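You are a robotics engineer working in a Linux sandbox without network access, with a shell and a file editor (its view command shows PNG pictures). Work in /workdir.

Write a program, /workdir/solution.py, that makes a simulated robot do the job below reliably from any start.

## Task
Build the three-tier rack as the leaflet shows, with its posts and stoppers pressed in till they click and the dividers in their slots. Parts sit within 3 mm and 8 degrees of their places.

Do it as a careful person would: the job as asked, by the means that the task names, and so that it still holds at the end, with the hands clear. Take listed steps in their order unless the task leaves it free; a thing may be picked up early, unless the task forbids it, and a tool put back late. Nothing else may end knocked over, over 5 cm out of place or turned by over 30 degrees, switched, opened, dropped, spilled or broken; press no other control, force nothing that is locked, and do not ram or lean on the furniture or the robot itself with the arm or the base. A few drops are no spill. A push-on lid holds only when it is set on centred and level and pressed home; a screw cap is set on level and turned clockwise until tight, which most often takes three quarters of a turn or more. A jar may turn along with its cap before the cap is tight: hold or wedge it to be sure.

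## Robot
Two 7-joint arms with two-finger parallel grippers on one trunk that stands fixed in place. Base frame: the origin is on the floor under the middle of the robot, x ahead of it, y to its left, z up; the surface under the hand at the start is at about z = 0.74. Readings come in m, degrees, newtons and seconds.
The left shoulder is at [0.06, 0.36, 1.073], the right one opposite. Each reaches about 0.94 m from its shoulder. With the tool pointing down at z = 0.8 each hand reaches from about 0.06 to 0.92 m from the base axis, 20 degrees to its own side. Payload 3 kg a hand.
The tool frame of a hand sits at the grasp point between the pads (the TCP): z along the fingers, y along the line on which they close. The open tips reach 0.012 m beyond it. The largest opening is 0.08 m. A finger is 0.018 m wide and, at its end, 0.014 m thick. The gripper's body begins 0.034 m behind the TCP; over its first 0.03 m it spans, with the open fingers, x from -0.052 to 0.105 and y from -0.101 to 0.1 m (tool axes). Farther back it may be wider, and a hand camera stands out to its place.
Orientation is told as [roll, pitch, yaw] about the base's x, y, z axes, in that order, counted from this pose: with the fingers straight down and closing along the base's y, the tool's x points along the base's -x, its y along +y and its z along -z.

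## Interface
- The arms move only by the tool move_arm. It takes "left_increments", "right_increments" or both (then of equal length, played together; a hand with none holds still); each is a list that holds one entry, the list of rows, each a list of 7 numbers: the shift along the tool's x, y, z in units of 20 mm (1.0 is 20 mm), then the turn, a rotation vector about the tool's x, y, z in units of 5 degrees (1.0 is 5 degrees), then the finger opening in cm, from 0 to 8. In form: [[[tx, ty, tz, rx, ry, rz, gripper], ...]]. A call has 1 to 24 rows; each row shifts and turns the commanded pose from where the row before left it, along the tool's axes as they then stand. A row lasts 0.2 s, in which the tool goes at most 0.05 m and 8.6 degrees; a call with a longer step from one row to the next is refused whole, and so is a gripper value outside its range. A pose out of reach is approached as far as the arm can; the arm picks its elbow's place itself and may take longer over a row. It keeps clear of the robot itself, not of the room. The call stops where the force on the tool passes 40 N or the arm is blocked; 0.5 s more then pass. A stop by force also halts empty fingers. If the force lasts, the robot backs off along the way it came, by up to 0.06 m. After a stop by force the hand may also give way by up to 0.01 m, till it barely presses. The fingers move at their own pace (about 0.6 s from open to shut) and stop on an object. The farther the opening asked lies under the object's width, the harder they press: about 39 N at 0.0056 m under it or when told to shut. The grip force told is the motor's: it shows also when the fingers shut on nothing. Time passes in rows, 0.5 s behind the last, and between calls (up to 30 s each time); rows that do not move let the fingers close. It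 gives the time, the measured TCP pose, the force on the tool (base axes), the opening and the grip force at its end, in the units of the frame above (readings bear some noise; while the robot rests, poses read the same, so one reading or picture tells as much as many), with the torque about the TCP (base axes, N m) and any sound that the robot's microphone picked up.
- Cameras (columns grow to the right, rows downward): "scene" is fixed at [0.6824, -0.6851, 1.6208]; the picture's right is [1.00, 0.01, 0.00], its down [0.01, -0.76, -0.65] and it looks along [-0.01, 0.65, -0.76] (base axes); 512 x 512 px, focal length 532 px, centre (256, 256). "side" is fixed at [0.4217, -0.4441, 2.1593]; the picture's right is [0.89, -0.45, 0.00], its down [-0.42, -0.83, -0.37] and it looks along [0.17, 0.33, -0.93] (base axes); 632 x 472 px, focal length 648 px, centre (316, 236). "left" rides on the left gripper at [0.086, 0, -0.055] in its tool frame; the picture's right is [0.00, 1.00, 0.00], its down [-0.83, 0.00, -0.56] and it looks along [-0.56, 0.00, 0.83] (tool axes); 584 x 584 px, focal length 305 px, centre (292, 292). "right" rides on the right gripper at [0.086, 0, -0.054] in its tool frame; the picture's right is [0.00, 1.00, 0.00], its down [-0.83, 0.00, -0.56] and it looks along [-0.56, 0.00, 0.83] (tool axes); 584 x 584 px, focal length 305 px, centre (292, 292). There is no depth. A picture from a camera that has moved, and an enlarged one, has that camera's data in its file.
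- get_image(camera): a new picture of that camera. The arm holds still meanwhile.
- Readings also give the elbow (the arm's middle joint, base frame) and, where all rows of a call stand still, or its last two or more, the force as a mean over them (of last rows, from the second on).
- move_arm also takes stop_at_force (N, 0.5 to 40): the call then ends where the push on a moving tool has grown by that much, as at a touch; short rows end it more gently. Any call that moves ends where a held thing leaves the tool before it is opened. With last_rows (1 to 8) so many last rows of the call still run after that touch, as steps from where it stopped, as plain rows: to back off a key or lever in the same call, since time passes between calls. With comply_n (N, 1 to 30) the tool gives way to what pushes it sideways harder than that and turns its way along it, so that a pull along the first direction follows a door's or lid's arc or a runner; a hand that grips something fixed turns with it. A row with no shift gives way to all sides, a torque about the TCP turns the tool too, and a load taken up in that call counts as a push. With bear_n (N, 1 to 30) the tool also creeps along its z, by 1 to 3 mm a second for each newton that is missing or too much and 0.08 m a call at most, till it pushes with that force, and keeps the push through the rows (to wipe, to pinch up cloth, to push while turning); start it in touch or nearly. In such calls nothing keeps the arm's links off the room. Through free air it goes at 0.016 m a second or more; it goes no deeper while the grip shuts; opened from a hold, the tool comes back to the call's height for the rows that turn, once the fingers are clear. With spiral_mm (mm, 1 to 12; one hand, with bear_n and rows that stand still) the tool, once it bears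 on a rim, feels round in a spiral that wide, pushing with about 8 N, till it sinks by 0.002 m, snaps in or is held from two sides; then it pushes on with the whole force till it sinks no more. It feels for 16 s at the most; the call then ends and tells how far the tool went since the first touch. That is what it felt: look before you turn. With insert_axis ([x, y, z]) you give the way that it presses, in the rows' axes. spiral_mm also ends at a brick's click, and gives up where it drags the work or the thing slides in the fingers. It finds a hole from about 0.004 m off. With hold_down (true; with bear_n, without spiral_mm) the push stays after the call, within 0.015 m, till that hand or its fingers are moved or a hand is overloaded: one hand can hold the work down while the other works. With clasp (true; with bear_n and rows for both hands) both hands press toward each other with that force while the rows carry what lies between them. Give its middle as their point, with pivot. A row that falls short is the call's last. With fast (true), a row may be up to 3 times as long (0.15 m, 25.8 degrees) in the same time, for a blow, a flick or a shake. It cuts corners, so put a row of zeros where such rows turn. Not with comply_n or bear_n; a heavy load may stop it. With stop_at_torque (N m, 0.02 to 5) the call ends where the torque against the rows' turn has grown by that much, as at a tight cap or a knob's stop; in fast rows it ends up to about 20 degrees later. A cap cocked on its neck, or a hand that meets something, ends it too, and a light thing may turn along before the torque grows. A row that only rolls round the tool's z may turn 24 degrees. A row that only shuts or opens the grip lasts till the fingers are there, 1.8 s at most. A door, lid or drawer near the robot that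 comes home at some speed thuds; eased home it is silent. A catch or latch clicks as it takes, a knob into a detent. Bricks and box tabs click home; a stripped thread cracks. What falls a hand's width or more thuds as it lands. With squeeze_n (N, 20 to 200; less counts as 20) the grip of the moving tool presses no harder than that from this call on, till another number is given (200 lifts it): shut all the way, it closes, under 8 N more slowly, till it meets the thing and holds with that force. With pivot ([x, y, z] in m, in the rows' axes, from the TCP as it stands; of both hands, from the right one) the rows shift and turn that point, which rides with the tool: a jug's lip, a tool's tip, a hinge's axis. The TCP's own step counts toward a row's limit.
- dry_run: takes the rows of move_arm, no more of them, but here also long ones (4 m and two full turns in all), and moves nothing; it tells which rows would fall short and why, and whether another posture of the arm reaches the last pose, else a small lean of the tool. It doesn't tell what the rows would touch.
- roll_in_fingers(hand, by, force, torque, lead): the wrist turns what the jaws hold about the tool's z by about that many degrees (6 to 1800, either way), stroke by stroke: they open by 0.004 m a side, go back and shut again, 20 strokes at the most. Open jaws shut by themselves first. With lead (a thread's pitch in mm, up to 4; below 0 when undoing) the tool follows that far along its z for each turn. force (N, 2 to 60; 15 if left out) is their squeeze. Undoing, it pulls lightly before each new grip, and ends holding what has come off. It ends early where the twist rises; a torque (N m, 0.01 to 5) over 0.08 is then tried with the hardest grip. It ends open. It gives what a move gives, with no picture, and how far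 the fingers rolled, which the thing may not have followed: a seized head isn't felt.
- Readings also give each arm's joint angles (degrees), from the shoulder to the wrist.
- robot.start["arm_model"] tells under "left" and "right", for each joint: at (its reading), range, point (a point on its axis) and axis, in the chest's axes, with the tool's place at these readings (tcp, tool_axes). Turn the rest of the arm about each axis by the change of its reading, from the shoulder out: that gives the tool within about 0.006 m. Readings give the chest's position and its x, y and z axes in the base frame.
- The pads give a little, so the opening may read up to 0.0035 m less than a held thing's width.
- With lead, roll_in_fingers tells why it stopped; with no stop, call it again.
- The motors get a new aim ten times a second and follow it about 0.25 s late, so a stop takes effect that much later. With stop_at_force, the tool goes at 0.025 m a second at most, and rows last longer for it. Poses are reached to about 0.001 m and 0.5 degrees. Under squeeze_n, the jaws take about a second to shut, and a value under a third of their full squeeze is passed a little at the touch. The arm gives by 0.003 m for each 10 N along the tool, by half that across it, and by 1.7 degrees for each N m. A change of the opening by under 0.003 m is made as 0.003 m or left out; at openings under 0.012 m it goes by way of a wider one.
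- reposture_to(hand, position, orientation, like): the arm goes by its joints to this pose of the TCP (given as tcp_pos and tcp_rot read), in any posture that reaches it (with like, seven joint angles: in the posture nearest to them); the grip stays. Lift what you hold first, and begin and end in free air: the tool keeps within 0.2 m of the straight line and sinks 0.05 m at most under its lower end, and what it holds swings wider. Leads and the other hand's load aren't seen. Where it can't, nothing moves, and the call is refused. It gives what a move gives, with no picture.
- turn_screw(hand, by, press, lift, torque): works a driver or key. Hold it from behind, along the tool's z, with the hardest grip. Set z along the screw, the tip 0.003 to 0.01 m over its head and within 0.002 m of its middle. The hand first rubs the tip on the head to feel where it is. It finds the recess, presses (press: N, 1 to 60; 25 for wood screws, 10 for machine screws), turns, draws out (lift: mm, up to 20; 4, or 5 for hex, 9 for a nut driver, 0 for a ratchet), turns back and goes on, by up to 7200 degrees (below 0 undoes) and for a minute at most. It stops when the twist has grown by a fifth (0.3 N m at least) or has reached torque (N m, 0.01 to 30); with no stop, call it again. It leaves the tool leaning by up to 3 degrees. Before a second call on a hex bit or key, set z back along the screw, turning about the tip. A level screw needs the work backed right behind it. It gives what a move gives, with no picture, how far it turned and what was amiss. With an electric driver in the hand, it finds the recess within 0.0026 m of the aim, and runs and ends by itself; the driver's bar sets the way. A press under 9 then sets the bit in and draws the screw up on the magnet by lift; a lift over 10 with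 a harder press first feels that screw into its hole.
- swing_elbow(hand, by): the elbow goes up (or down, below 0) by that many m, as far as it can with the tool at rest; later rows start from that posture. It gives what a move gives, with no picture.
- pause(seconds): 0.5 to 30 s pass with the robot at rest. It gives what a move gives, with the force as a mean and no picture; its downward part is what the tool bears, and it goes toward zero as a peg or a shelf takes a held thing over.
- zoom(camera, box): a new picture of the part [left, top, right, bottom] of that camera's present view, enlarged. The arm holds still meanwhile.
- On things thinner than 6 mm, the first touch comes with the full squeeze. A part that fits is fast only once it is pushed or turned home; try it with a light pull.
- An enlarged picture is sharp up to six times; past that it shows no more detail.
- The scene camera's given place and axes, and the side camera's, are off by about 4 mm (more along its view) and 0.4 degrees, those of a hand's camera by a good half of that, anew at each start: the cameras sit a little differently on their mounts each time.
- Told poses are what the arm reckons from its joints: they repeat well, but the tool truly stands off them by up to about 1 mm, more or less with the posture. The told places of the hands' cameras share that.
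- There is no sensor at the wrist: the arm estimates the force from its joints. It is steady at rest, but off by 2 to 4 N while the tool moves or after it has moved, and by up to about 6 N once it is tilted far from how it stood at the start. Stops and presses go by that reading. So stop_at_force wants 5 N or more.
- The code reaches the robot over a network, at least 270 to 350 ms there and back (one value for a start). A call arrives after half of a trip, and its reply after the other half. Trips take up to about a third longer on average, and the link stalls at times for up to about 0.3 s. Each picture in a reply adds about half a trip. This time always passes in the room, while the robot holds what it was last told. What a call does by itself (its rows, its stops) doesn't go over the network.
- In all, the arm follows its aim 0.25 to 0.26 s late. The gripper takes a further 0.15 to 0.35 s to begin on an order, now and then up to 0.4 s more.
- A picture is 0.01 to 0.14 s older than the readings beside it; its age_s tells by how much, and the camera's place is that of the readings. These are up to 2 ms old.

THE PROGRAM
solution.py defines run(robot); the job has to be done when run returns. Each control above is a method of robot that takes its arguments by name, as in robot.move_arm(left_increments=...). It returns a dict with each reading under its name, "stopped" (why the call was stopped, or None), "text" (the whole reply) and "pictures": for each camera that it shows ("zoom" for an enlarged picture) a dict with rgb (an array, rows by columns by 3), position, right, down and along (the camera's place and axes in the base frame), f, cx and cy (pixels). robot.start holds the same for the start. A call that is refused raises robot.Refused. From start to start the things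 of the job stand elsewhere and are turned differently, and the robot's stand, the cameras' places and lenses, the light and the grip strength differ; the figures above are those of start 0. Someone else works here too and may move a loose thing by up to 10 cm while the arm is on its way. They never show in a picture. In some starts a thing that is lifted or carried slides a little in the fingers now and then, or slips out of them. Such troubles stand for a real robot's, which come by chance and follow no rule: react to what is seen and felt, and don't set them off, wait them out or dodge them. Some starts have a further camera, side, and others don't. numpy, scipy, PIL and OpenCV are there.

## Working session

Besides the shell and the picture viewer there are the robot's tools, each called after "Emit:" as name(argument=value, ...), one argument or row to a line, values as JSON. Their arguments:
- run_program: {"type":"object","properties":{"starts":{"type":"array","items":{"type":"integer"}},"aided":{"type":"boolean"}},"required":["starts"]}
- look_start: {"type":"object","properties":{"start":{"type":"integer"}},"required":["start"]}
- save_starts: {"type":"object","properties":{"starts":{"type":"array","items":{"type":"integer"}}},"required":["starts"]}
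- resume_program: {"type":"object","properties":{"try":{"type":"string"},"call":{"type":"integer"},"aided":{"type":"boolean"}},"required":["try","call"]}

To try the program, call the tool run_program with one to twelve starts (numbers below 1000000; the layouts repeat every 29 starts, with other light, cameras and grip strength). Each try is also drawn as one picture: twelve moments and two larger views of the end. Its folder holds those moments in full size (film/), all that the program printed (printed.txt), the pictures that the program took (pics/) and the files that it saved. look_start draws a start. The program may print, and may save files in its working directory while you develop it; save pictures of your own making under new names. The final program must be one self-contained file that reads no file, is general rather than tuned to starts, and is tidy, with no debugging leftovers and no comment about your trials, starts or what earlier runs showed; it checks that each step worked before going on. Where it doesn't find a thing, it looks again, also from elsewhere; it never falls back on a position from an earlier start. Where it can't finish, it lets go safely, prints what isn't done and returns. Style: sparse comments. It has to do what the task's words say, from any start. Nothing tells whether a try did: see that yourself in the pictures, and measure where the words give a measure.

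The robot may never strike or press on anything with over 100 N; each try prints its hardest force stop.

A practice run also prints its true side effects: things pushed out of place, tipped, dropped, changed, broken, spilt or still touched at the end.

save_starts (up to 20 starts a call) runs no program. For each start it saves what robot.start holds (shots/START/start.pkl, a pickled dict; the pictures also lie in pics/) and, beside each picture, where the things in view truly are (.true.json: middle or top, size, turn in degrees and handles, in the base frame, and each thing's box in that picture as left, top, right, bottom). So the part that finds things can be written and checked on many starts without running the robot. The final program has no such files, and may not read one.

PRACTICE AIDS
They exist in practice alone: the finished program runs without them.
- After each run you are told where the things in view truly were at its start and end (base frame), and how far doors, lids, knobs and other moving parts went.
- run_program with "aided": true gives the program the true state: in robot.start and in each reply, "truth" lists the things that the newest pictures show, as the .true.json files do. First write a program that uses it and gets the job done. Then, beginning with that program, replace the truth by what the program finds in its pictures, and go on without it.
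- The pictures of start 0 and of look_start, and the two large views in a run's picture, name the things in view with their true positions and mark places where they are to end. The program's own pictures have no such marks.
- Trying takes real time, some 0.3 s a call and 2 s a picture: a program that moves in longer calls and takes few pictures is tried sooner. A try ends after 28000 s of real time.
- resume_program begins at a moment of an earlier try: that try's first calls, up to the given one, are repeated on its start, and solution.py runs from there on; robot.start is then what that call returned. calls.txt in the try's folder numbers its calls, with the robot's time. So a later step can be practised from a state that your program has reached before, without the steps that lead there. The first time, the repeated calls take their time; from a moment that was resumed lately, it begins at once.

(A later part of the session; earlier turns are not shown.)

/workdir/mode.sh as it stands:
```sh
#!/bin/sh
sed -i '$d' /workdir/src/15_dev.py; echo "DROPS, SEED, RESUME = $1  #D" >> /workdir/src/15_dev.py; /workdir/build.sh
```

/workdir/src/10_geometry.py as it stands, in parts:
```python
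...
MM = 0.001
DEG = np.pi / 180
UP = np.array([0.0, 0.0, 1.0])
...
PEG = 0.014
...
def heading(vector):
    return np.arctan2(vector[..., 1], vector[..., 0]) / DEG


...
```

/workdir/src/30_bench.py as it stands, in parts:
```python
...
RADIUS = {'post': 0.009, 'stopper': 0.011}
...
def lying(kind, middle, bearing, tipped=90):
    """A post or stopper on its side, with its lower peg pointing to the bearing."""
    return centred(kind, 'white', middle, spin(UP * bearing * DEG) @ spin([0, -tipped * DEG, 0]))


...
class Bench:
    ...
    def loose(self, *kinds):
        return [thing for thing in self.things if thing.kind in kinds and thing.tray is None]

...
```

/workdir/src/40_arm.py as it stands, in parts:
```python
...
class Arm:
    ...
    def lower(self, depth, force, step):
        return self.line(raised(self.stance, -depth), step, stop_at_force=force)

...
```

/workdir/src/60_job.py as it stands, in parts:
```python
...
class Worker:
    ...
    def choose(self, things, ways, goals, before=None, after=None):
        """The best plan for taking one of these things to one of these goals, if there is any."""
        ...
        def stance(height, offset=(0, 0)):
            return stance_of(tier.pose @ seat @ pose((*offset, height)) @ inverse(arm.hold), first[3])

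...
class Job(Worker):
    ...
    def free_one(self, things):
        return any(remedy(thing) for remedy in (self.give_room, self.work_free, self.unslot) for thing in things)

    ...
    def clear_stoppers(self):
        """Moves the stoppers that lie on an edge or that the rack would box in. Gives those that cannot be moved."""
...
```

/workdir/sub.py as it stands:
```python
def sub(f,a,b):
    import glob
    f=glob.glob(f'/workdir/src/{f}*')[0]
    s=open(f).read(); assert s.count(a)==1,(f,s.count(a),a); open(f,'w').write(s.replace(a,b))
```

Emit:
resume_program(
  try="031_start168",
  call=436,
)

```text
start 168: the program ran to its end; ended at 1117 s after 77 calls; force stops 0; side effects: none; picture: runs/034_start168/film.png
truly, at the start (base frame, m): lavender rack tray middle [0.745, -0.05, 0.769], turned -90.0 degrees; pink rack tray middle [0.783, 0.215, 0.769], turned -90.0 degrees; teal rack tray middle [0.79, -0.315, 0.769], turned -90.0 degrees; yellow divider middle [0.627, -0.24, 0.769], turned -90.0 degrees; yellow divider middle [0.627, -0.292, 0.769], turned -90.0 degrees; yellow divider middle [0.627, -0.344, 0.769], turned -90.0 degrees; yellow divider middle [0.627, -0.396, 0.769], turned -90.0 degrees; white rack post middle [0.59, 0.305, 0.796], turned 180.0 degrees; white rack post middle [0.59, 0.253, 0.796], turned 180.0 degrees; white rack post middle [0.59, 0.201, 0.796], turned 180.0 degrees; white rack post middle [0.59, 0.149, 0.796], turned 180.0 degrees; white rack post middle [0.645, 0.305, 0.796], turned 180.0 degrees; white rack post middle [0.645, 0.253, 0.796], turned 180.0 degrees; white rack post middle [0.645, 0.201, 0.796], turned 180.0 degrees; white rack post middle [0.645, 0.149, 0.796], turned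 180.0 degrees; white corner stopper middle [0.562, 0.103, 0.76], turned 8.0 degrees
truly, at the end (base frame, m): lavender rack tray middle [0.758, -0.104, 0.769], turned -89.0 degrees; pink rack tray middle [0.758, -0.104, 0.874], turned -89.0 degrees; teal rack tray middle [0.758, -0.103, 0.979], turned -89.0 degrees; yellow divider middle [0.759, -0.136, 0.773], turned -89.0 degrees; yellow divider middle [0.758, -0.073, 0.773], turned -90.0 degrees; yellow divider middle [0.759, -0.134, 0.983], turned -89.0 degrees; yellow divider middle [0.758, -0.072, 0.983], turned -89.0 degrees; white rack post middle [0.691, -0.204, 0.821], turned -163.0 degrees; white rack post middle [0.826, -0.004, 0.926], turned -74.0 degrees; white rack post middle [0.691, -0.204, 0.926], turned -163.0 degrees; white rack post middle [0.828, -0.202, 0.821], turned -180.0 degrees; white rack post middle [0.826, -0.005, 0.821], turned -151.0 degrees; white rack post middle [0.688, -0.006, 0.821], turned 178.0 degrees; white rack post middle [0.688, -0.006, 0.926], turned -179.0 degrees; white rack post middle [0.829, -0.202, 0.926], turned 154.0 degrees; white corner stopper middle [0.688, -0.005, 1.002], turned 146.0 degrees
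Trying again, as the white stopper does not click.
The rack is built.
```

```bash
cd /workdir && cut -c1-250 runs/034_start168/log.txt | sed -n 1,45p; grep -n -B16 -A22 "does not click" runs/034_start168/log.txt | cut -c1-250
```

```text
resumed /workdir/runs/031_start168/trouble0909.pkl 911.1
STEP stopper teal [0.8163 0.0503 0.9854]
give room white stopper (np.float64(3.3), 'right', np.float64(1.4), '(0.6752 0.0466 0.8208 140.0 0.0 75.0)', [14.2, -53.1, 0.0])
      t916 r (0.6311 0.0844 0.8371 140.0 -0.1 75.1) err [0.3, 0.5, 0.7] [-0.0, -0.1, 0.1] F [-1.4, 0.9, -0.1] w 0.04 q [60, 60, -10, 76, -70, 76, -47]   
      t917 r (0.6455 0.0717 0.8305 140.0 -0.1 75.0) err [-0.1, 0.2, -0.7] [-0.0, -0.1, 0.0] F [-0.3, 2.9, -0.2] w 0.04 q [59, 61, -11, 75, -70, 75, -47]   
      t920 r (0.6749 0.0467 0.8209 140.0 -0.1 75.0) err [-0.3, 0.1, 0.1] [-0.0, -0.1, 0.0] F [-0.8, 0.4, -1.2] w 0.04 q [56, 62, -12, 75, -71, 72, -47] {'stop_at_force': 10}  
      t921 r (0.6747 0.0468 0.8210 140.0 -0.1 75.0) err [-0.4, 0.1, 0.1] [-0.0, -0.1, 0.0] F [-0.6, 0.6, -1.1] w 0.0168 q [56, 62, -12, 75, -71, 72, -47]   
      t925 r (0.6878 -0.0056 0.8211 140.2 -0.1 75.0) err [-1.4, 0.8, 0.2] [0.2, -0.1, 0.0] F [-1.6, 3.0, 2.8] w 0.0168 q [54, 58, -15, 84, -75, 67, -43] {'stop_at_force': 15}  
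      t927 r (0.6877 -0.0056 0.8209 140.2 -0.1 75.0) err [-1.0, 0.5, -0.1] [0.1, -0.0, 0.0] F [-0.7, 0.7, -1.5] w 0.0398 q [54, 58, -14, 84, -75, 67, -43]   
      t929 r (0.6439 0.0303 0.8359 140.1 -0.1 75.0) err [0.0, -0.9, -0.6] [-0.0, -0.0, 0.0] F [-0.3, -0.8, -0.4] w 0.0398 q [58, 55, -13, 86, -73, 71, -43]   
      t935 r (0.6749 -0.0460 1.0522 57.9 0.0 0.2) err [1.0, 0.3, -0.3] [-0.2, 0.0, 0.2] F [0.7, 1.4, -1.1] w 0.0798 q [30, 26, -4, 84, 2, 69, -32]   
      t938 r (0.6957 -0.1005 1.1479 0.1 0.1 -15.1) err [0.5, 0.5, 0.1] [0.1, 0.1, -0.1] F [2.1, 2.4, -2.0] w 0.0798 q [35, 15, -13, 92, -3, 59, 24]   
      t943 r (0.7277 -0.1278 1.1575 89.8 0.2 0.2) err [0.5, 0.1, -0.8] [-0.2, 0.2, 0.2] F [1.6, 0.1, -2.2] w 0.0798 q [22, 31, -4, 62, 2, 87, -71]   
      t948 r (0.6924 -0.0889 1.1462 169.9 0.2 24.7) err [-0.5, 0.4, -0.3] [-0.1, 0.2, -0.3] F [0.0, 0.1, -1.1] w 0.0798 q [21, 12, 5, 98, -20, 51, -134]   
   rack moved [-2.7, 2.3, -0.0, 0.0, -0.0, 1.0]
search [0.6563 0.0347] {'tray': 0, 'post': 0, 'divider': 0, 'stopper': 1}
      t954 l (0.5925 0.0332 0.9400 0.2 -0.1 -14.9) err [0.3, -0.4, 0.0] [0.2, -0.1, 0.1] F [-1.9, 0.9, -0.2] w 0.0801 q [19, 18, 14, 119, -23, 32, 50]   
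      t960 r (0.6112 -0.5127 1.1129 20.6 0.1 1.3) err [0.1, -0.5, -1.5] [0.2, 0.1, -0.3] F [-0.7, 2.1, -2.0] w 0.0798 q [0, 3, -16, 108, 0, 70, -36]   
      t962 r (0.6001 -0.5703 1.1089 0.0 0.1 0.0) err [0.1, -0.3, -1.1] [0.0, 0.1, 0.0] F [-0.2, -0.3, -2.2] w 0.0798 q [-3, 4, -19, 108, 2, 68, -22]   
      t963 r (0.5999 -0.5700 1.1098 0.1 0.1 0.0) err [-0.1, 0.1, 0.2] [0.1, 0.1, 0.0] F [0.3, 1.4, -1.7] w 0.0798 q [-14, 4, -8, 108, 1, 68, -22] elbow  
      t967 l (0.6552 0.0490 0.9931 -90.1 0.0 0.1) err [-0.0, -0.1, 0.3] [-0.1, 0.0, 0.1] F [-1.0, 0.5, -0.7] w 0.0801 q [2, 29, 31, 94, -16, 61, -53]   
      t969 l (0.6551 0.0488 0.9931 -90.0 -0.2 -0.1) err [-0.1, -0.3, 0.2] [0.0, -0.2, -0.1] F [-0.9, -0.8, -2.5] w 0.0801 q [22, 26, 7, 95, -3, 60, -60] elbow  
      t974 l (0.5884 0.0237 0.9395 -170.0 0.1 25.0) err [0.1, -0.1, -0.5] [-0.0, 0.1, 0.0] F [-0.2, 0.1, 0.8] w 0.0801 q [25, 18, 9, 121, -42, 30, -102]   
   stray stopper 707 [0.6831 0.2304 0.7648] [48.0, 104.0, 52.0] 0.10 [0.6753 0.2331 0.772 ] lean 97
   stray stopper 343 [ 0.6864 -0.1011  0.8041] [16.0, 176.0, 108.0] 0.14 [ 0.679  -0.1045  0.8104] lean 66
   stray stopper 304 [0.6457 0.0379 0.7635] [24.0, 32.0, 40.0] 0.85 [0.6464 0.0338 0.7606] lean 90
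   stray stopper 46 [0.8212 0.0122 0.7877] [32.0, 20.0, 52.0] 0.07 [0.8245 0.0217 0.784 ] lean 14
   stray stopper 46 [0.8834 0.0076 0.7566] [32.0, 20.0, 32.0] 0.00 [0.8822 0.0095 0.7551] lean 83
   picture v001_search
   found white stopper [0.6464 0.0338 0.7606] lean 90
relay stopper 432 [1.7, 1.7, 1.8, 1.8, 1.8, 1.9, 1.9, 1.9] 5.6
pick white stopper at [0.6464 0.0338 0.7606] left cost 5.58 (0.6460 0.0398 0.7648 3.7 0.0 -12.0)
      t1001 l (0.6367 0.0370 1.0453 -23.1 0.2 -2.5) err [-0.4, -0.3, 0.6] [-0.0, 0.2, -0.0] F [0.0, 0.3, -0.7] w 0.0801 q [27, 20, 2, 97, -1, 61, 7]   
      t1004 l (0.6456 0.0396 1.0484 3.8 0.0 -11.9) err [-0.4, -0.2, 0.1] [0.1, 0.0, 0.1] F [-2.1, 0.6, -0.2] w 0.0801 q [32, 17, -2, 102, -8, 51, 38]   
      t1006 l (0.6465 0.0395 0.8098 3.7 0.0 -11.9) err [0.5, -0.3, 0.0] [-0.0, 0.0, 0.1] F [-0.5, 0.5, -0.7] w 0.0801 q [34, 39, -6, 107, -8, 25, 41]   
   confirm white stopper 0.89 moved [0.4, 0.9, -0.7] lean 90 turn 0.1
   picture v002_at_stopper
   grip (0.6464 0.0408 0.7641 3.9 0.0 -12.0) 0.044 cost 5.63
      t1008 l (0.6464 0.0396 0.8070 3.7 0.0 -11.9) err [0.2, -0.1, 0.2] [-0.0, 0.0, 0.1] F [-0.4, 0.0, 0.3] w 0.044 q [34, 39, -6, 107, -8, 24, 41]   
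      t1010 l (0.6466 0.0408 0.8055 3.7 0.0 -11.9) err [0.2, 0.0, -0.6] [-0.2, 0.0, 0.1] F [0.3, -0.1, -0.3] w 0.044 q [34, 39, -6, 107, -8, 24, 41]   
      t1011 l (0.6460 0.0407 0.7978 3.7 -0.1 -12.0) err [-0.4, -0.1, 0.7] [-0.2, -0.1, -0.0] F [-0.9, -0.3, 0.2] w 0.044 q [34, 40, -6, 107, -8, 23, 41]   
      t1013 l (0.6458 0.0409 0.7643 4.2 -0.0 -11.9) err [-0.6, 0.1, 0.2] [0.3, -0.0, 0.1] F [-1.2, -0.2, -0.3] w 0.044 q [35, 44, -6, 105, -8, 21, 42] {'stop_at_force': 10}  
      t1015 l (0.6458 0.0409 0.7642 4.2 -0.0 -11.9) err [-0.4, 0.1, 0.0] [0.2, -0.0, 0.1] F [-1.1, -0.2, -0.1] w 0.0325 q [35, 44, -6, 105, -8, 21, 42]   
      t1017 l (0.6461 0.0408 0.7944 4.2 -0.1 -12.0) err [0.0, -0.0, 0.2] [0.1, -0.1, -0.1] F [-0.5, 0.5, -1.8] w 0.0325 q [35, 40, -6, 107, -8, 23, 41]   
   aim (0.7719 0.2404 0.7653 -20.0 0.3 -12.0) 3.7
68-      t1054 l (0.8137 0.0553 1.0443 -60.3 0.0 -50.3) err [0.2, 0.1, 0.7] [-0.1, 0.0, -0.0] F [-1.3, 2.5, 0.9] w 0.0207 q [-9, 41, 37, 85, 28, 25, -69]   
69-      t1055 l (0.8132 0.0551 1.0439 -60.5 -0.1 -50.2) err [-0.4, -0.1, 0.1] [-0.2, -0.1, 0.1] F [0.1, 2.2, 1.5] w 0.0207 q [5, 37, 18, 84, 47, 30, -79] elbow  
70-      t1057 l (0.8138 0.0548 1.0436 -60.1 -0.1 -50.1) err [0.2, -0.4, -0.2] [0.2, -0.1, 0.2] F [-1.4, 2.2, 1.5] w 0.0207 q [19, 36, 0, 82, 60, 36, -84] elbow  
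71-   watch 20 cost 2.21 (0.6443 -0.0489 1.1344 30.0 0.0 -36.0)
72-      t1061 r (0.6440 -0.0491 1.1345 30.2 0.1 -36.0) err [-0.3, -0.2, 0.1] [0.2, 0.1, -0.0] F [-1.2, -0.6, 0.1] w 0.0798 q [11, 3, 17, 119, 1, 22, -3]   
73-      t1062 r (0.6440 -0.0488 1.1345 30.2 0.1 -36.0) err [-0.2, 0.2, 0.1] [0.1, 0.1, -0.0] F [-0.5, 0.1, 0.9] w 0.0798 q [23, 3, 5, 119, 3, 22, -4] elbow  
74-   inspect [('white stopper', 83, 0.96), ('teal tray', 301, 0.91)] held [-0.8, -0.0, -0.7, -0.1, 2.0, 0.2] tier [1.0, -0.3, -0.0, 0.0, 0.0, 0.0] drift [-0.3, 1.0, 0.2, 0.1, 0.0, 0.1] [0.2, -0.3, 0.5, -0.1, 0.1, 0.2]
75-   picture v005_insp_stopper
76-      t1065 l (0.8139 0.0564 1.0277 -60.1 -0.2 -52.0) err [0.2, 0.3, 0.2] [0.0, 0.0, 0.2] F [-0.4, 2.4, 2.3] w 0.0207 q [17, 37, 2, 83, 64, 34, -89]   
77-      t1068 l (0.8135 0.0560 1.0032 -60.1 -0.2 -52.0) err [-0.2, -0.1, -0.3] [0.0, 0.0, 0.2] F [-1.2, 2.8, 1.9] w 0.0207 q [17, 39, 3, 83, 66, 33, -91] {'stop_at_force': 7}  
78-   down to -5.3 mm, aside [-0.3, -0.0]
79-      t1071 l (0.8138 0.0560 0.9901 -60.1 -0.2 -52.0) err [0.2, -0.1, 0.3] [0.0, 0.0, 0.2] F [-1.6, 1.9, 2.0] w 0.0207 q [16, 40, 4, 83, 67, 32, -93] {'stop_at_force': 16}  
80-      t1075 l (0.8136 0.0559 0.9714 -60.1 -0.2 -52.0) err [-0.1, -0.2, -0.1] [0.0, 0.0, 0.1] F [-1.0, 2.7, 2.4] w 0.0207 q [16, 42, 5, 83, 68, 31, -95] {'stop_at_force': 24}  
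81-      t1080 l (0.8136 0.0558 0.9486 -60.1 -0.2 -52.0) err [-0.1, -0.2, 0.3] [0.0, 0.0, 0.1] F [-0.7, 2.8, 2.5] w 0.0207 q [15, 44, 6, 82, 69, 30, -98] {'stop_at_force': 32}  
82-      t1085 l (0.8139 0.0557 0.9236 -60.1 -0.2 -52.0) err [0.3, -0.2, 1.4] [0.0, 0.0, 0.0] F [-1.8, 1.9, 3.2] w 0.0207 q [14, 46, 7, 82, 71, 29, -100] {'stop_at_force': 37}  
83-   pressed to -84.9 mm, clicked False
84:TROUBLE the white stopper does not click 
85-STEP stopper teal [ 0.8258 -0.0029  0.9854]
86-   aim (0.8258 0.0027 1.0086 -89.1 -0.2 -52.2) 2.9
87-      t1088 l (0.8253 0.0032 1.0436 -89.1 -0.1 -52.6) err [-0.5, 0.5, 1.0] [0.0, 0.2, -0.4] F [-1.6, 2.2, 1.3] w 0.0207 q [14, 57, 4, 46, 51, 68, -90]   
88-   watch 0 cost 2.58 (0.6442 -0.0490 1.1344 30.1 0.0 -36.0)
89-   inspect [('white stopper', 73, 0.81), ('teal tray', 333, 0.68)] held [0.1, 0.1, 0.4, 0.1, -1.0, -0.2] tier [-0.2, 0.3, -0.0, -0.0, 0.0, -0.0] drift [-0.2, 1.7, 0.1, 0.4, -0.0, 0.1] [0.4, 0.7, -0.4, 0.1, 0.1, 0.1]
90-   picture v006_insp_stopper
91-      t1090 l (0.8253 0.0027 1.0283 -89.2 -0.2 -51.5) err [-0.1, 0.1, 0.4] [0.0, -0.2, -0.3] F [-0.7, 2.2, 0.7] w 0.0207 q [14, 58, 4, 46, 50, 67, -90]   
92-      t1093 l (0.8255 0.0030 1.0110 -89.2 0.2 -51.5) err [0.1, 0.4, 7.1] [0.0, 0.3, -0.3] F [-1.9, 1.4, 1.7] w 0.0207 q [14, 58, 4, 48, 51, 65, -92] {'stop_at_force': 7} stopped in row 10 (left hand): the force on the tool changed by as much as wa
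93-   down to 2.1 mm, aside [0.2, 0.3]
94-      t1097 l (0.8258 0.0032 1.0107 -89.2 0.2 -51.7) err [0.3, 0.2, 13.3] [0.0, -0.1, -0.2] F [-1.0, 1.8, 2.1] w 0.0207 q [14, 58, 5, 48, 50, 65, -92] {'stop_at_force': 16} stopped in row 12 (left hand): the force on the tool changed by as much as
95-      t1101 l (0.8260 0.0030 1.0095 -89.1 0.5 -51.7) err [0.2, -0.2, 17.2] [0.1, 0.3, -0.0] F [-1.9, 1.9, 3.2] w 0.021 q [14, 58, 5, 49, 50, 65, -92] {'stop_at_force': 24} stopped in row 16 (left hand): the force on the tool changed by as much as 
96-   pressed to 0.6 mm, clicked True
97-      t1102 l (0.8249 0.0033 1.0086 -89.0 0.1 -51.1) err [-1.1, 0.3, -0.9] [0.0, -0.4, 0.6] F [-1.4, 2.8, 1.1] w 0.0358 q [14, 58, 5, 49, 50, 65, -92]   
98-      t1104 l (0.8257 0.0030 1.0533 -89.0 0.1 -51.0) err [0.1, -0.1, -0.9] [0.0, -0.3, 0.5] F [-1.4, 2.0, 0.8] w 0.0358 q [14, 57, 5, 45, 48, 68, -88]   
99-      t1109 l (0.6008 0.5706 1.1107 -0.4 -0.1 0.2) err [0.8, 0.6, 0.7] [-0.4, -0.1, 0.2] F [0.4, 1.1, -2.3] w 0.0358 q [15, 5, -38, 107, 4, 69, -24]   
100-      t1111 l (0.6004 0.5703 1.1097 -0.4 -0.1 0.2) err [0.1, 0.1, -0.5] [-0.3, -0.1, 0.1] F [1.0, 0.4, -2.5] w 0.0358 q [-16, 4, -5, 108, 0, 68, -22] elbow  
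101-      t1115 r (0.5997 -0.5699 1.1094 0.1 0.1 0.0) err [-0.3, 0.1, -0.6] [0.1, 0.1, 0.0] F [0.9, 2.2, -3.4] w 0.0798 q [-3, 4, -19, 108, 2, 68, -22]   
102-      t1117 r (0.5996 -0.5699 1.1092 0.1 0.0 0.0) err [-0.3, 0.1, -0.6] [0.1, -0.0, -0.0] F [0.4, 2.3, -3.1] w 0.0798 q [-17, 4, -4, 108, 0, 68, -22] elbow  
```

View /workdir/runs/034_start168/film.png

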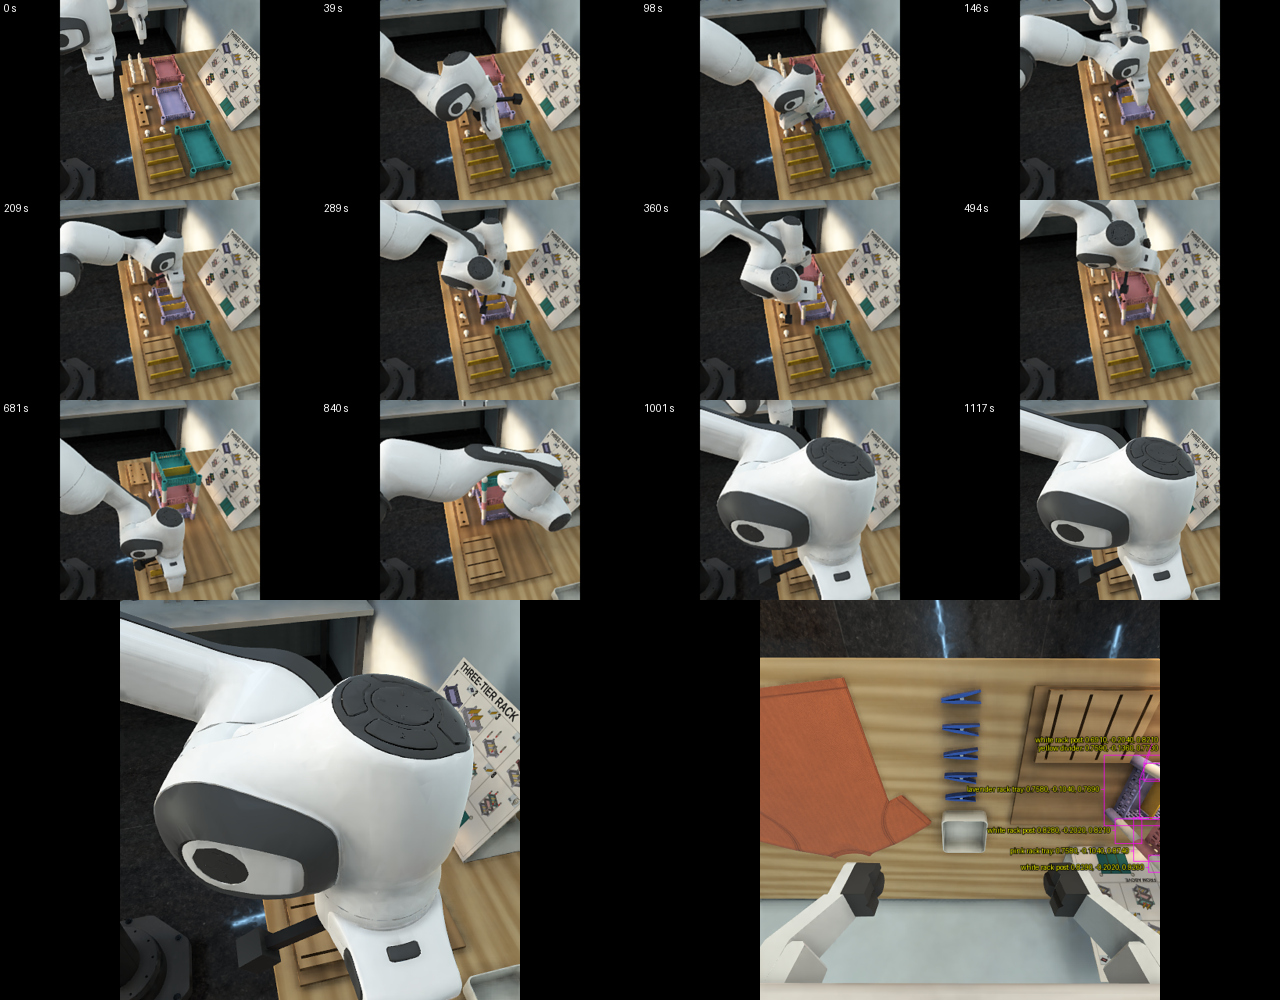

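```bash
cd /workdir && cat > e.py <<'EOF'
from sub import sub
sub('60','''        for _ in range(8):
            fallen = self.fallen(kind)
            if self.choose(fallen, seizes, None):
                break
            if not self.free_one(fallen):
                break
        things = self.bench.loose(kind)
''','''        things = self.bench.loose(kind)
''')
sub('60','''            if kind != 'stopper':
                self.clear_stoppers()
        seats''','''            if kind != 'stopper':
                self.clear_stoppers()
            for _ in range(8):
                if self.choose(self.fallen(kind), seizes, None) or not self.free_one(self.fallen(kind)):
                    break
        seats''')
sub('60','''        self.free_one(self.fallen(kind)) or any(map(self.give_room, things))
''','''        if not self.free_one(self.fallen(kind)):
            any(map(self.give_room, [thing for thing in things if thing.upright]))
''')
sub('60','''        for bearing in range(0, 360, 15):
            least = gap''','''        for bearing in (*range(0, 360, 15), 85, 275):
            least = gap''')
sub('40','''            if not self.clicked:
                self.lower(0.004 + force * 0.6 * MM, force, 0.0012)
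''','''            if self.clicked or not self.lower(0.004 + force * 0.6 * MM, force, 0.0012) and force > 16:
                return
''')
EOF
python3 e.py; grep -h -B6 "pressed to" runs/03[12]_*/log.txt | grep "stop_at_force': \(16\|24\|32\|37\)" | sed "s/.*'stop_at_force': \([0-9]*\)} \(stopped\)\?.*/\1 \2/" | sort | uniq -c; grep -h "down to" runs/03[12]_*/log.txt | awk '{print int($3+100)-100}' | sort -n | uniq -c | tr '\n' ';'; echo; grep -h "pressed to" runs/03[12]_*/log.txt | awk '{print int($3+100)-100, $6}' | sort -n | uniq -c | tr '\n' ';'
```

```text
      1 16 
    282 16 stopped
     21 24 
    129 24 stopped
      3 32 stopped
      6 -2;     51 -1;    102 0;    257 1;      9 2;      4 3;     11 4;      3 6;      5 8;      1 9;      1 11;      4 12;      6 13;      2 14;      3 19;      1 34;
      1 -4 True;     96 -1 True;    183 0 True;      5 1 True;
```

```bash
cd /workdir && cat > e.py <<'EOF'
from sub import sub
sub('40','''        for force in (16, 24, 32, 37):
            if self.clicked or not self.lower(0.004 + force * 0.6 * MM, force, 0.0012) and force > 16:
                return
''','''        deepest = self.stance[2] - PEG - 0.004
        for force in (16, 24, 30, 35):
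            if not self.clicked and self.stance[2] > deepest:
                self.lower(0.004 + force * 0.6 * MM, force, 0.0012)
''')
EOF
python3 e.py; ./mode.sh "{}, 0, '/workdir/runs/032_start156'"; grep -v '^      t' runs/032_start150/log.txt | grep -n "TROUBLE\|SPOIL\|   drag" | head -20; ls runs/032_start150/trouble*
```

```text
2436 solution.py
125:SPOIL white post
126:TROUBLE the white post slipped out 
155:SPOIL white post
156:TROUBLE the white post slipped out 
287:   drag left (0.6321 -0.0965 0.7830 0.0 0.0 -38.0) [-16.7, -62.3, 0.0]
299:   drag left (0.6300 -0.1059 0.7820 -0.0 0.0 -38.0) [-16.5, -61.7, 0.0]
310:   drag left (0.6329 -0.1130 0.7817 -0.0 0.0 -30.0) [-16.5, -61.6, 0.0]
321:   drag left (0.6289 -0.1009 0.7821 0.0 0.0 -38.0) [-16.4, -61.1, 0.0]
332:   drag left (0.6302 -0.1067 0.7819 0.0 0.0 -38.0) [-16.3, -60.9, 0.0]
353:   drag left (0.6317 -0.1134 0.7812 -0.0 0.0 -38.0) [-20.0, -34.7, 0.0]
376:   drag left (0.6324 -0.1206 0.7833 0.0 0.0 -38.0) [-19.8, -34.2, 0.0]
454:   drag left (0.6334 -0.1461 0.7820 0.0 0.0 -38.0) [-11.6, -43.5, 0.0]
576:   drag left (0.6294 -0.1193 0.7827 -0.0 0.0 -38.0) [-19.5, -33.8, 0.0]
605:   drag left (0.6324 -0.1255 0.7819 0.0 0.0 -38.0) [-21.2, -21.2, 0.0]
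634:   drag left (0.6295 -0.1657 0.7821 -0.0 0.0 -38.0) [-15.0, -26.0, 0.0]
654:   drag left (0.6427 -0.2061 0.7821 -180.0 0.0 38.0) [-21.2, -21.2, 0.0]
745:SPOIL white stopper
746:TROUBLE the white stopper slipped out 
runs/032_start150/trouble0471.pkl
runs/032_start150/trouble0562.pkl
runs/032_start150/trouble2484.pkl
```

Emit:
resume_program(
  try="032_start156",
  call=609,
)

```text
start 156: the program ran to its end; ended at 1523 s after 70 calls; force stops 0; side effects: none; picture: runs/035_start156/film.png
truly, at the start (base frame, m): lavender rack tray middle [0.783, -0.067, 0.769], turned -91.0 degrees; pink rack tray middle [0.813, 0.199, 0.769], turned 90.0 degrees; teal rack tray middle [0.822, -0.333, 0.769], turned -91.0 degrees; yellow divider middle [0.661, -0.254, 0.769], turned -91.0 degrees; yellow divider middle [0.66, -0.306, 0.769], turned -91.0 degrees; yellow divider middle [0.658, -0.358, 0.769], turned -91.0 degrees; yellow divider middle [0.657, -0.41, 0.769], turned -91.0 degrees; white rack post middle [0.636, 0.291, 0.796], turned 179.0 degrees; white rack post middle [0.635, 0.239, 0.796], turned 179.0 degrees; white rack post middle [0.634, 0.187, 0.796], turned 179.0 degrees; white rack post middle [0.633, 0.135, 0.796], turned 179.0 degrees; white rack post middle [0.691, 0.29, 0.796], turned 179.0 degrees; white rack post middle [0.69, 0.238, 0.796], turned 179.0 degrees; white rack post middle [0.689, 0.186, 0.796], turned 179.0 degrees; white rack post middle [0.688, 0.134, 0.796], turned 179.0 degrees; white corner stopper middle [0.675, 0.069, 0.76], turned -178.0 degrees
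truly, at the end (base frame, m): lavender rack tray middle [0.751, -0.008, 0.769], turned -92.0 degrees; pink rack tray middle [0.751, -0.008, 0.874], turned 88.0 degrees; teal rack tray middle [0.75, -0.009, 0.979], turned -92.0 degrees; yellow divider middle [0.75, -0.039, 0.773], turned -92.0 degrees; yellow divider middle [0.752, 0.024, 0.773], turned -92.0 degrees; yellow divider middle [0.749, -0.039, 0.983], turned -92.0 degrees; yellow divider middle [0.751, 0.022, 0.983], turned 88.0 degrees; white rack post middle [0.823, 0.089, 0.821], turned -154.0 degrees; white rack post middle [0.823, 0.088, 0.926], turned 132.0 degrees; white rack post middle [0.816, -0.11, 0.926], turned 176.0 degrees; white rack post middle [0.679, -0.105, 0.821], turned 177.0 degrees; white rack post middle [0.685, 0.093, 0.821], turned 178.0 degrees; white rack post middle [0.679, -0.105, 0.926], turned -93.0 degrees; white rack post middle [0.685, 0.093, 0.926], turned 177.0 degrees; white rack post middle [0.817, -0.109, 0.821], turned 175.0 degrees; white corner stopper middle [0.816, -0.11, 1.002], turned 107.0 degrees
The rack is built.
```

```bash
cd /workdir && grep -v '^      t' runs/035_start156/log.txt | cut -c1-200 | head -8; sed -n 4,11p runs/035_start156/log.txt | cut -c1-200; grep -v '^      t' runs/032_start150/log.txt | sed -n '150,290p' | grep -v "picture\|inspect\|watch\|stray\|confirm" | cut -c1-150; grep -B6 -m1 "   drag" runs/032_start150/log.txt | cut -c1-80;  ls runs/032_start150/job* | tr '\n' ' '
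```

```text
resumed /workdir/runs/032_start156/trouble1341.pkl 1341.4
give room white stopper (np.float64(3.0), 'right', np.float64(1.5), '(0.7139 -0.1663 0.8208 -80.0 0.0 75.0)', [-33.7, 61.4, 0.0])
   rack moved [-1.4, -1.4, 0.0, 0.0, -0.0, -0.4]
search [ 0.7018 -0.1847] {'tray': 0, 'post': 0, 'divider': 0, 'stopper': 1}
   stray stopper 343 [ 0.7049 -0.1849  0.7653] [32.0, 24.0, 48.0] 0.91 [ 0.7021 -0.1829  0.7602] lean 89
   stray stopper 51 [ 0.5127 -0.1705  0.773 ] [24.0, 20.0, 24.0] 0.25 [ 0.4969 -0.1601  0.7413] lean 88
   stray stopper 20 [ 0.6968 -0.1814  0.9088] [8.0, 12.0, 24.0] 0.21 [ 0.6969 -0.189   0.9053] lean 129
   stray stopper 16 [ 0.6813 -0.1255  0.8185] [16.0, 12.0, 32.0] 0.31 [ 0.6796 -0.1141  0.8078] lean 13
      t1354 r (0.7238 -0.2224 0.9437 -80.2 0.0 75.2) err [-0.2, 0.9, -0.3] [-0.2, 0.0, 0.2] F [2.6, -1.6, -2.0] w 0.04 q [-6, 46, 2, 84, 68, 91, 48]   
      t1355 r (0.7237 -0.2230 0.8357 -80.1 0.0 75.1) err [-0.3, 0.3, -0.6] [-0.1, 0.0, 0.1] F [2.3, -0.1, -2.4] w 0.04 q [-6, 58, 2, 78, 68, 88, 43]   
      t1356 r (0.7204 -0.2040 0.8308 -80.0 -0.0 75.1) err [-0.2, 0.3, -0.4] [-0.0, -0.0, 0.1] F [1.6, -0.7, -1.7] w 0.04 q [-5, 58, 3, 79, 68, 86, 42]   
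      t1359 r (0.7139 -0.1659 0.8207 -80.0 -0.0 75.1) err [-0.0, 0.4, -0.1] [-0.0, -0.0, 0.1] F [2.8, -0.9, -3.0] w 0.04 q [-3, 58, 5, 80, 70, 83, 42] {'stop_at_force': 10}  
      t1360 r (0.7139 -0.1657 0.8206 -80.0 0.0 75.1) err [-0.0, 0.4, -0.2] [0.0, 0.0, 0.1] F [2.9, -1.1, -3.1] w 0.0166 q [-3, 58, 5, 80, 70, 83, 42]   
      t1365 r (0.6796 -0.1053 0.8206 -80.4 0.1 75.1) err [-0.6, -0.7, -0.1] [-0.4, 0.1, 0.0] F [3.2, -2.9, 0.4] w 0.0166 q [2, 53, 6, 90, 74, 77, 38] {'stop_at_force': 15}  
      t1366 r (0.6785 -0.1040 0.8195 -79.8 0.0 75.0) err [-1.5, 0.9, -1.2] [0.3, 0.0, -0.1] F [2.8, -1.5, -2.5] w 0.0396 q [2, 54, 6, 90, 74, 77, 38]   
      t1368 r (0.6892 -0.1616 0.8354 -79.9 0.1 75.0) err [-0.3, 0.0, -0.3] [0.1, 0.0, -0.0] F [2.3, 0.5, -2.9] w 0.0396 q [-2, 52, 4, 89, 71, 82, 39]   
pick white post at [ 0.5735 -0.291   0.7703] left cost 2.19 (0.5580 -0.2854 0.7779 -20.0 0.0 -38.0)
   grip (0.5585 -0.2853 0.7780 -19.9 0.0 -38.0) 0.032 cost 2.20
   aim (0.6645 0.0215 0.8374 -121.4 -0.0 52.0) 1.0
SPOIL white post
TROUBLE the white post slipped out 
search [ 0.6386 -0.0572] {'tray': 0, 'post': 1, 'divider': 0, 'stopper': 0}
   rack moved [0.1, 1.1, -0.0, -0.0, 0.0, -0.0]
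search [0.6418 0.179 ] {'tray': 0, 'post': 1, 'divider': 0, 'stopper': 0}
search [ 0.6382 -0.321 ] {'tray': 0, 'post': 1, 'divider': 0, 'stopper': 0}
search [ 0.7578 -0.5717] {'tray': 0, 'post': 1, 'divider': 0, 'stopper': 0}
search [0.8218 0.1777] {'tray': 0, 'post': 1, 'divider': 0, 'stopper': 0}
search [ 0.8637 -0.1759] {'tray': 0, 'post': 1, 'divider': 0, 'stopper': 0}
search [ 0.8182 -0.3223] {'tray': 0, 'post': 1, 'divider': 0, 'stopper': 0}
search [ 0.9598 -0.2191] {'tray': 0, 'post': 1, 'divider': 0, 'stopper': 0}
STEP post lavender [0.6674 0.0284 0.7751]
pick white post at [0.6369 0.232  0.7968] left cost 4.41 (0.6369 0.2320 0.8203 -45.0 0.0 0.0)
   grip (0.6375 0.2322 0.8204 -45.0 0.0 0.0) 0.032 cost 0.43
   aim (0.6672 0.0287 0.8446 -46.5 -0.0 -0.0) 0.0
   down to 1.0 mm, aside [1.0, -0.8]
   pressed to -0.1 mm, clicked True
STEP tray lavender [ 0.7346 -0.0716  0.8541]
pick pink tray at [0.7751 0.1936 0.7691] left cost 1.38 (0.7757 0.2850 0.7792 -0.4 0.0 -12.0)
   grip (0.7760 0.2850 0.7791 -0.5 0.0 -11.9) 0.022 cost 1.38
   aim (0.7372 0.0199 0.8842 -1.5 0.0 -12.0) 0.1
   down to -0.3 mm, aside [0.3, -0.1]
   seated pink tray 669 0.97 [-0.1, -0.7, 0.1, 0.1, -0.1, 0.1]
search [0.6418 0.179 ] {'tray': 0, 'post': 1, 'divider': 0, 'stopper': 0}
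   found white post [ 0.6324 -0.0965  0.7589] lean 91
relay stopper 432 [2.0, 2.1, 2.1, 2.2, 2.3, 2.3, 2.3, 2.4] 5.3
pick white stopper at [ 0.5747 -0.0781  0.7764] left cost 5.35 (0.5747 -0.0781 0.7790 -28.1 0.0 0.0)
   grip (0.5747 -0.0767 0.7797 -27.6 0.0 0.0) 0.033 cost 5.42
   aim (0.7569 0.2130 0.7636 40.0 0.0 -3.3) 4.7
STEP post pink [ 0.7999 -0.1735  0.8797]
work free white post 48 [(1.9, [-18.1, -67.6]), (9.8, [-0.0, -30.0]), (9.9, [-7.8, -29.0]), (9.9, [-11.6, -43.5]), (9.9, [-0.0, -20.0]), (9.9, [-5.2, 
   drag left (0.6321 -0.0965 0.7830 0.0 0.0 -38.0) [-16.7, -62.3, 0.0]
search [ 0.6157 -0.1586] {'tray': 0, 'post': 1, 'divider': 0, 'stopper': 0}
   rack moved [-0.0, 0.0, 0.0, 0.0, -0.0, 0.0]
      t930 l (0.7568 0.2129 0.8135 40.3 0.2 -3.6) err [-0.1, -0.1, -0.1] [0.3, 0
      t932 l (0.7569 0.2127 0.8239 39.8 0.1 -3.6) err [0.0, -0.3, 0.3] [-0.2, 0.
   confirm white stopper 0.87 moved [-3.2, 4.9, -0.9] lean 89 turn -0.3
   picture v044_at_stopper
STEP post pink [ 0.7999 -0.1735  0.8797]
work free white post 48 [(1.9, [-18.1, -67.6]), (9.8, [-0.0, -30.0]), (9.9, [-7.
   drag left (0.6321 -0.0965 0.7830 0.0 0.0 -38.0) [-16.7, -62.3, 0.0]
runs/032_start150/job0044.pkl runs/032_start150/job0196.pkl runs/032_start150/job0238.pkl runs/032_start150/job0355.pkl runs/032_start150/job0404.pkl runs/032_start150/job0452.pkl runs/032_start150/job0794.pkl runs/032_start150/job0825.pkl runs/032_start150/job1741.pkl runs/032_start150/job1777.pkl runs/032_start150/job1821.pkl runs/032_start150/job2294.pkl runs/032_start150/job2334.pkl runs/032_start150/job2367.pkl runs/032_start150/job2411.pkl runs/032_start150/job2458.pkl runs/032_start150/job2558.pkl runs/032_start150/job2621.pkl 
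```

```bash
cd /workdir && grep -v '^      t' runs/032_start150/log.txt | sed -n '156,168p' | cut -c1-150; awk '$2>820 && $2<830' runs/032_start150/calls.txt; ./mode.sh "{}, 0, '/workdir/runs/032_start150'"; sed -n 294,425p src/30_bench.py
```

```text
TROUBLE the white post slipped out 
search [ 0.6386 -0.0572] {'tray': 0, 'post': 1, 'divider': 0, 'stopper': 0}
   rack moved [0.1, 1.1, -0.0, -0.0, 0.0, -0.0]
   confirm white stopper 0.85 moved [-0.1, -0.9, -0.4] lean 90 turn 0.9
   confirm white stopper 0.85 moved [-0.0, -1.7, -0.8] lean 91 turn 0.5
   confirm white stopper 0.92 moved [-0.0, 0.0, 0.0] lean 91 turn 0.4
   stray post 954 [ 0.6319 -0.0962  0.7703] [24.0, 92.0, 92.0] 0.40 [ 0.6329 -0.101   0.7712] lean 40
   stray post 709 [ 0.7498 -0.0833  0.7826] [144.0, 172.0, 64.0] 0.16 [ 0.7339 -0.0916  0.7929] lean 11
   stray post 673 [0.7768 0.2206 0.8281] [68.0, 100.0, 44.0] 0.25 [0.7766 0.2163 0.8302] lean 93
   stray post 523 [0.6907 0.1261 0.8819] [88.0, 100.0, 28.0] 0.11 [0.6913 0.1244 0.8783] lean 98
   stray post 98 [ 0.4871 -0.0839  0.812 ] [20.0, 36.0, 40.0] 0.26 [ 0.4744 -0.0829  0.8089] lean 156
   picture v028_search
search [0.6418 0.179 ] {'tray': 0, 'post': 1, 'divider': 0, 'stopper': 0}
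365 821.8 s move_arm
366 823.1 s move_arm
367 824.7 s move_arm
368 825.1 s get_image
369 825.7 s zoom
370 828.5 s move_arm
371 828.9 s get_image
2436 solution.py
        if self.missing('post'):
            image = chart(shots, 'white', (0.79, 0.805, 0.82, 0.835))
            for x, y, _ in peaks(image, 0.01, 0.01, 0.01, 1, 14, 0.25):
                if self.missing('post') and not self.taken(x, y, 'post'):
                    self.admit(shots, [Thing('post', 'white', flat(x, y, HOLDER - PEG))], 0.45)

    def taken(self, x, y, kind):
        return any(np.linalg.norm(thing.middle[:2] - (x, y)) < 0.014 for thing in self.loose(kind))

    def find_kit(self):
        """Places the board, the holders and the strip by the posts and dividers that stand in them."""
        seen = [np.array([thing.middle[:2] for thing in self.loose(kind)]) for kind in ('post', 'divider')]
        if not all(len(points) for points in seen):
            return
        holes, points = np.array(POST_HOLES + DIVIDER_HOLES), np.vstack(seen)
        best = None
        for a, b in itertools.product(POST_HOLES, DIVIDER_HOLES):
            yaw = heading(seen[0][0] - seen[1][0]) - heading(np.subtract(a, b))
            turn = spin(UP * yaw * DEG)[:2, :2]
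            shift = seen[0][0] - turn @ a
            gaps = np.linalg.norm((holes @ turn.T + shift)[:, None] - points, axis=2).min(0)
            misfit = np.minimum(gaps, 0.02).sum()
            if best is None or misfit < best[0]:
                best = misfit, flat(*shift, BOARD, yaw)
        self.kit = Thing('tray', 'wood', best[1])
        self.kit.solids = FIXTURES

    def find_leaflet(self, shots):
        image = cv2.morphologyEx(chart(shots, 'white', (TABLE,), self.things), cv2.MORPH_CLOSE, disc(0.03))
        image[np.abs(FLOOR[..., 1] - self.kit.pose[1, 3]) > 0.38] = 0
        image[FLOOR[..., 0] < self.kit.pose[0, 3] + 0.25] = 0
        for x, y, yaw in sorted(peaks(image, 0.42, 0.04, 0.015, 60, 3, 0.1)):
            leaflet = Thing('tray', 'white', flat(x, y, TABLE, wrap(yaw - 90, 180)) @ pose((-0.022, 0, 0)))
            leaflet.solids = [LEAFLET]
            if fit(shots, self.scene + [leaflet], [resting(leaflet, 10)], (25, 12, 6, 3))[leaflet][1] > 0.2:
                self.leaflet = leaflet
                return

    def find_table(self, shots):
        seen = (chart(shots, 'wood', (TABLE,), self.things) > 0.5) | (np.abs(self.heights([]) - BOARD) < MM)
        self.bare = cv2.morphologyEx(seen.astype(np.uint8), cv2.MORPH_CLOSE, disc(0.02))

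    def find_stoppers(self, shots):
        if not self.missing('stopper'):
            return
        hidden = [thing for thing in self.scene if thing is not self.kit]
        image = np.max([chart(shots, 'white', (z,), hidden) for z in (0.752, 0.761, 0.773)], axis=0)
        local = (FLOOR - self.kit.pose[:2, 3]) @ self.kit.pose[:2, :2]
        near = (np.abs(local[..., 0] - 0.16) < 0.27) & (np.abs(local[..., 1]) < 0.45)
        spots = [(x, y) for x, y, _ in peaks(image, 0.016, 0.016, 0.012, 1, 30, 0.2) if near[cell_of(np.array([x, y]))]]
        for x, y in spots[:self.missing('stopper') + 3] * 2:
            if self.missing('stopper') and not self.taken(x, y, 'stopper'):
                levels = {self.ground(x + a, y + b) for a, b in itertools.product((-0.008, 0.008), repeat=2)}
                guesses = [lying('stopper', (x, y, level + RADIUS['stopper']), bearing)
                           for level in levels for bearing in range(0, 360, 60)]
                guesses += [Thing('stopper', 'white', hole) for hole in self.free_holes('stopper')
                            if np.linalg.norm(hole[:2, 3] - (x, y)) < 0.02]
                self.admit(shots, guesses, 0.5, rise=3, tilt=1)
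        self.doubts += [spot for spot in spots if not self.taken(*spot, 'stopper')][:3]

    def clumps(self, shots, colour):
        """Clumps of points close above the known surfaces that show this colour from all sides, the largest first."""
        top, floor = self.heights(self.things), FLOOR[::2, ::2]
        ceiling = cv2.dilate(top, np.ones((81, 81), np.uint8))[::2, ::2, None] + 0.05
        levels = np.arange(TABLE + CELL, ceiling.max(), 2 * CELL)
        local = (floor - self.kit.pose[:2, 3]) @ self.kit.pose[:2, :2]
        near = (np.abs(local[..., 0] - 0.13) < 0.27) & (np.abs(local[..., 1]) < 0.62)
        grid = near[..., None] & (levels > top[::2, ::2, None]) & (levels < ceiling)
        cells = np.argwhere(grid)
        points = np.column_stack([floor[cells[:, 0], cells[:, 1]], levels[cells[:, 2]]])
        votes = np.zeros((len(points), 5))
        for shot in shots:
            pixels, depth = shot.project(points)
            seen = np.flatnonzero(shot.within(pixels) & (depth > 0.05))
            column, row = pixels[seen].astype(int).T
            sight = points[seen] - shot.pose[:3, 3]
            counts = np.linalg.norm(sight, axis=1) < shot.free_range(self.scene, colour)[row // 3, column // 3]
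            alike = cv2.dilate(shot.likeness(colour), np.ones((3, 3), np.uint8))[row, column] > 0.4
            votes[seen] += counts[:, None] * np.column_stack([~alike, alike, alike[:, None] * unit(sight)])
            keep = votes[:, 0] <= len(shots) / 4
            cells, points, votes = cells[keep], points[keep], votes[keep]
        keep = (votes[:, 1] > 3.5 * votes[:, 0]) & (np.linalg.norm(votes[:, 2:], axis=1) < 0.98 * votes[:, 1])
        grid[:] = False
        grid[tuple(cells[keep].T)] = True
        labels = ndimage.label(ndimage.binary_dilation(grid))[0][tuple(cells[keep].T)]
        sizes = np.bincount(labels, minlength=1)
        return [points[keep][labels == k] for k in np.argsort(-sizes) if sizes[k] > 12]

    def find_missing(self, shots, spot):
        """Takes in new pictures of a spot, round which other things may have been knocked about too."""
        for thing in self.loose(*COUNTS):
            if np.linalg.norm(thing.middle[:2] - spot) < 0.15:
                if self.load(thing):
                    self.find_rack(shots[-3:])
                elif not self.confirm(shots[-3:], thing) and thing.kind != 'tray':
                    self.things.remove(thing)
        self.doubts = []
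        self.find_trays(shots)
        self.find_strays(shots)
        self.find_stoppers(shots)

    def find_strays(self, shots):
        """Looks for the missing parts in any place and attitude."""
        wanted = [('tray', colour) for colour in TRAYS if self.tray(colour) is None]
        wanted += [(kind, colour) for kind, colour in (('divider', 'yellow'), ('post', 'white'), ('stopper', 'white'))
                   if self.missing(kind)]
        for kind, colour in wanted:
            results = []
            for clump in self.clumps(shots, colour)[:1 if kind == 'tray' else 5]:
                guesses = readings(kind, colour, clump)
                guesses += [shadowed(shots, self.scene, guess) for guess in guesses if kind not in RADIUS]
                thing, _ = self.best_of(shots, guesses, rise=6, tilt=5)
                results.append(self.best_of(shots, [thing], rise=6, tilt=5))
                if kind == 'stopper' and thing.upright:
                    # On its head it looks the same but for the peg.
                    flipped = self.best_of(shots, [lying(kind, thing.middle, 0, 180)], rise=6, tilt=1)
                    results[-1] = flipped if flipped[1] > results[-1][1] - 0.08 else results[-1]
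                note('   stray', kind, len(clump), clump.mean(0), mm(np.ptp(clump, axis=0)), f'{results[-1][1]:.2f}', thing.middle, 'lean', round(lean(thing.pose)))  #D
            floor = cv2.erode(self.heights(self.things), disc(0.004))
            for thing, score in sorted(results, key=lambda result: -result[1]):
                if thing.upright and any(part.tray and part.kind == kind
                                         and np.linalg.norm(part.middle - thing.middle) < 0.03 for part in self.things):
                    continue
                if score < 0.5 or self.buried(thing, self.things):
                    self.doubts.append(thing.middle[:2])
                elif self.missing(kind) and not self.taken(*thing.middle[:2], kind):
                    self.things.append(levelled(thing, floor) if kind == 'divider' else thing)
```

```bash
cd /workdir && cat > e.py <<'EOF'
from sub import sub
sub('30','''        return [lying(kind, middle, heading(-axis), np.arccos(axis[2]) / DEG) for axis in (long, -long, UP)]
''','''        low = clump[clump[:, 2] < clump[:, 2].min() + 2 * RADIUS[kind]]
        level = heading(np.linalg.svd((low - low.mean(0))[:, :2], full_matrices=False)[2][0])
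        return ([lying(kind, middle, heading(-axis), np.arccos(axis[2]) / DEG) for axis in (long, -long, UP)]
                + [lying(kind, low.mean(0), level + turn) for turn in (0, 180)])
''')
EOF
python3 e.py; cat t_miss.py; ls runs/032_start150/search02[6-9]*
```

```text
from dev import *
G=src('10_','20_','30_'); globals().update(G)
ims=[]
for s in (4,17,22,19):
    eyes,shots=survey_shots(G,s); b=Bench()
    for k,c,p in pickle.load(open('/tmp/benches.pkl','rb'))[s][0]:
        if k!='stopper': b.things.append(Thing(k,c,p))
    b.find_kit()
    fit(shots,b.scene,[resting(t,1) for t in b.things],(8,4,2),{sh:spread(.5,.04) for sh in shots},spread(2.5,.25))
    image = np.max([chart(shots, 'white', (z,), b.things) for z in (0.752, 0.761, 0.773)], axis=0)
    im=np.dstack([(image*255).astype(np.uint8)]*3)
    for x,y,_ in peaks(image, 0.016, 0.016, 0.012, 1, 10, 0.2):
        i,j=cell_of(np.array([x,y])); cv2.circle(im,(int(j),int(i)),12,(255,0,0),1)
    ims+= [im[::-1,::-1][:340,60:]]
    ims+=[cv2.resize(np.clip(shots[k].rgb,0,255).astype(np.uint8)[:430],(462,340),interpolation=cv2.INTER_AREA) for k in (6,9)]
Image.fromarray(np.vstack([np.hstack(ims[3*k:3*k+3]) for k in range(4)])).save('/tmp/m.png')
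runs/032_start150/search027_1.pkl
runs/032_start150/search028_2.pkl
runs/032_start150/search029_3.pkl
```

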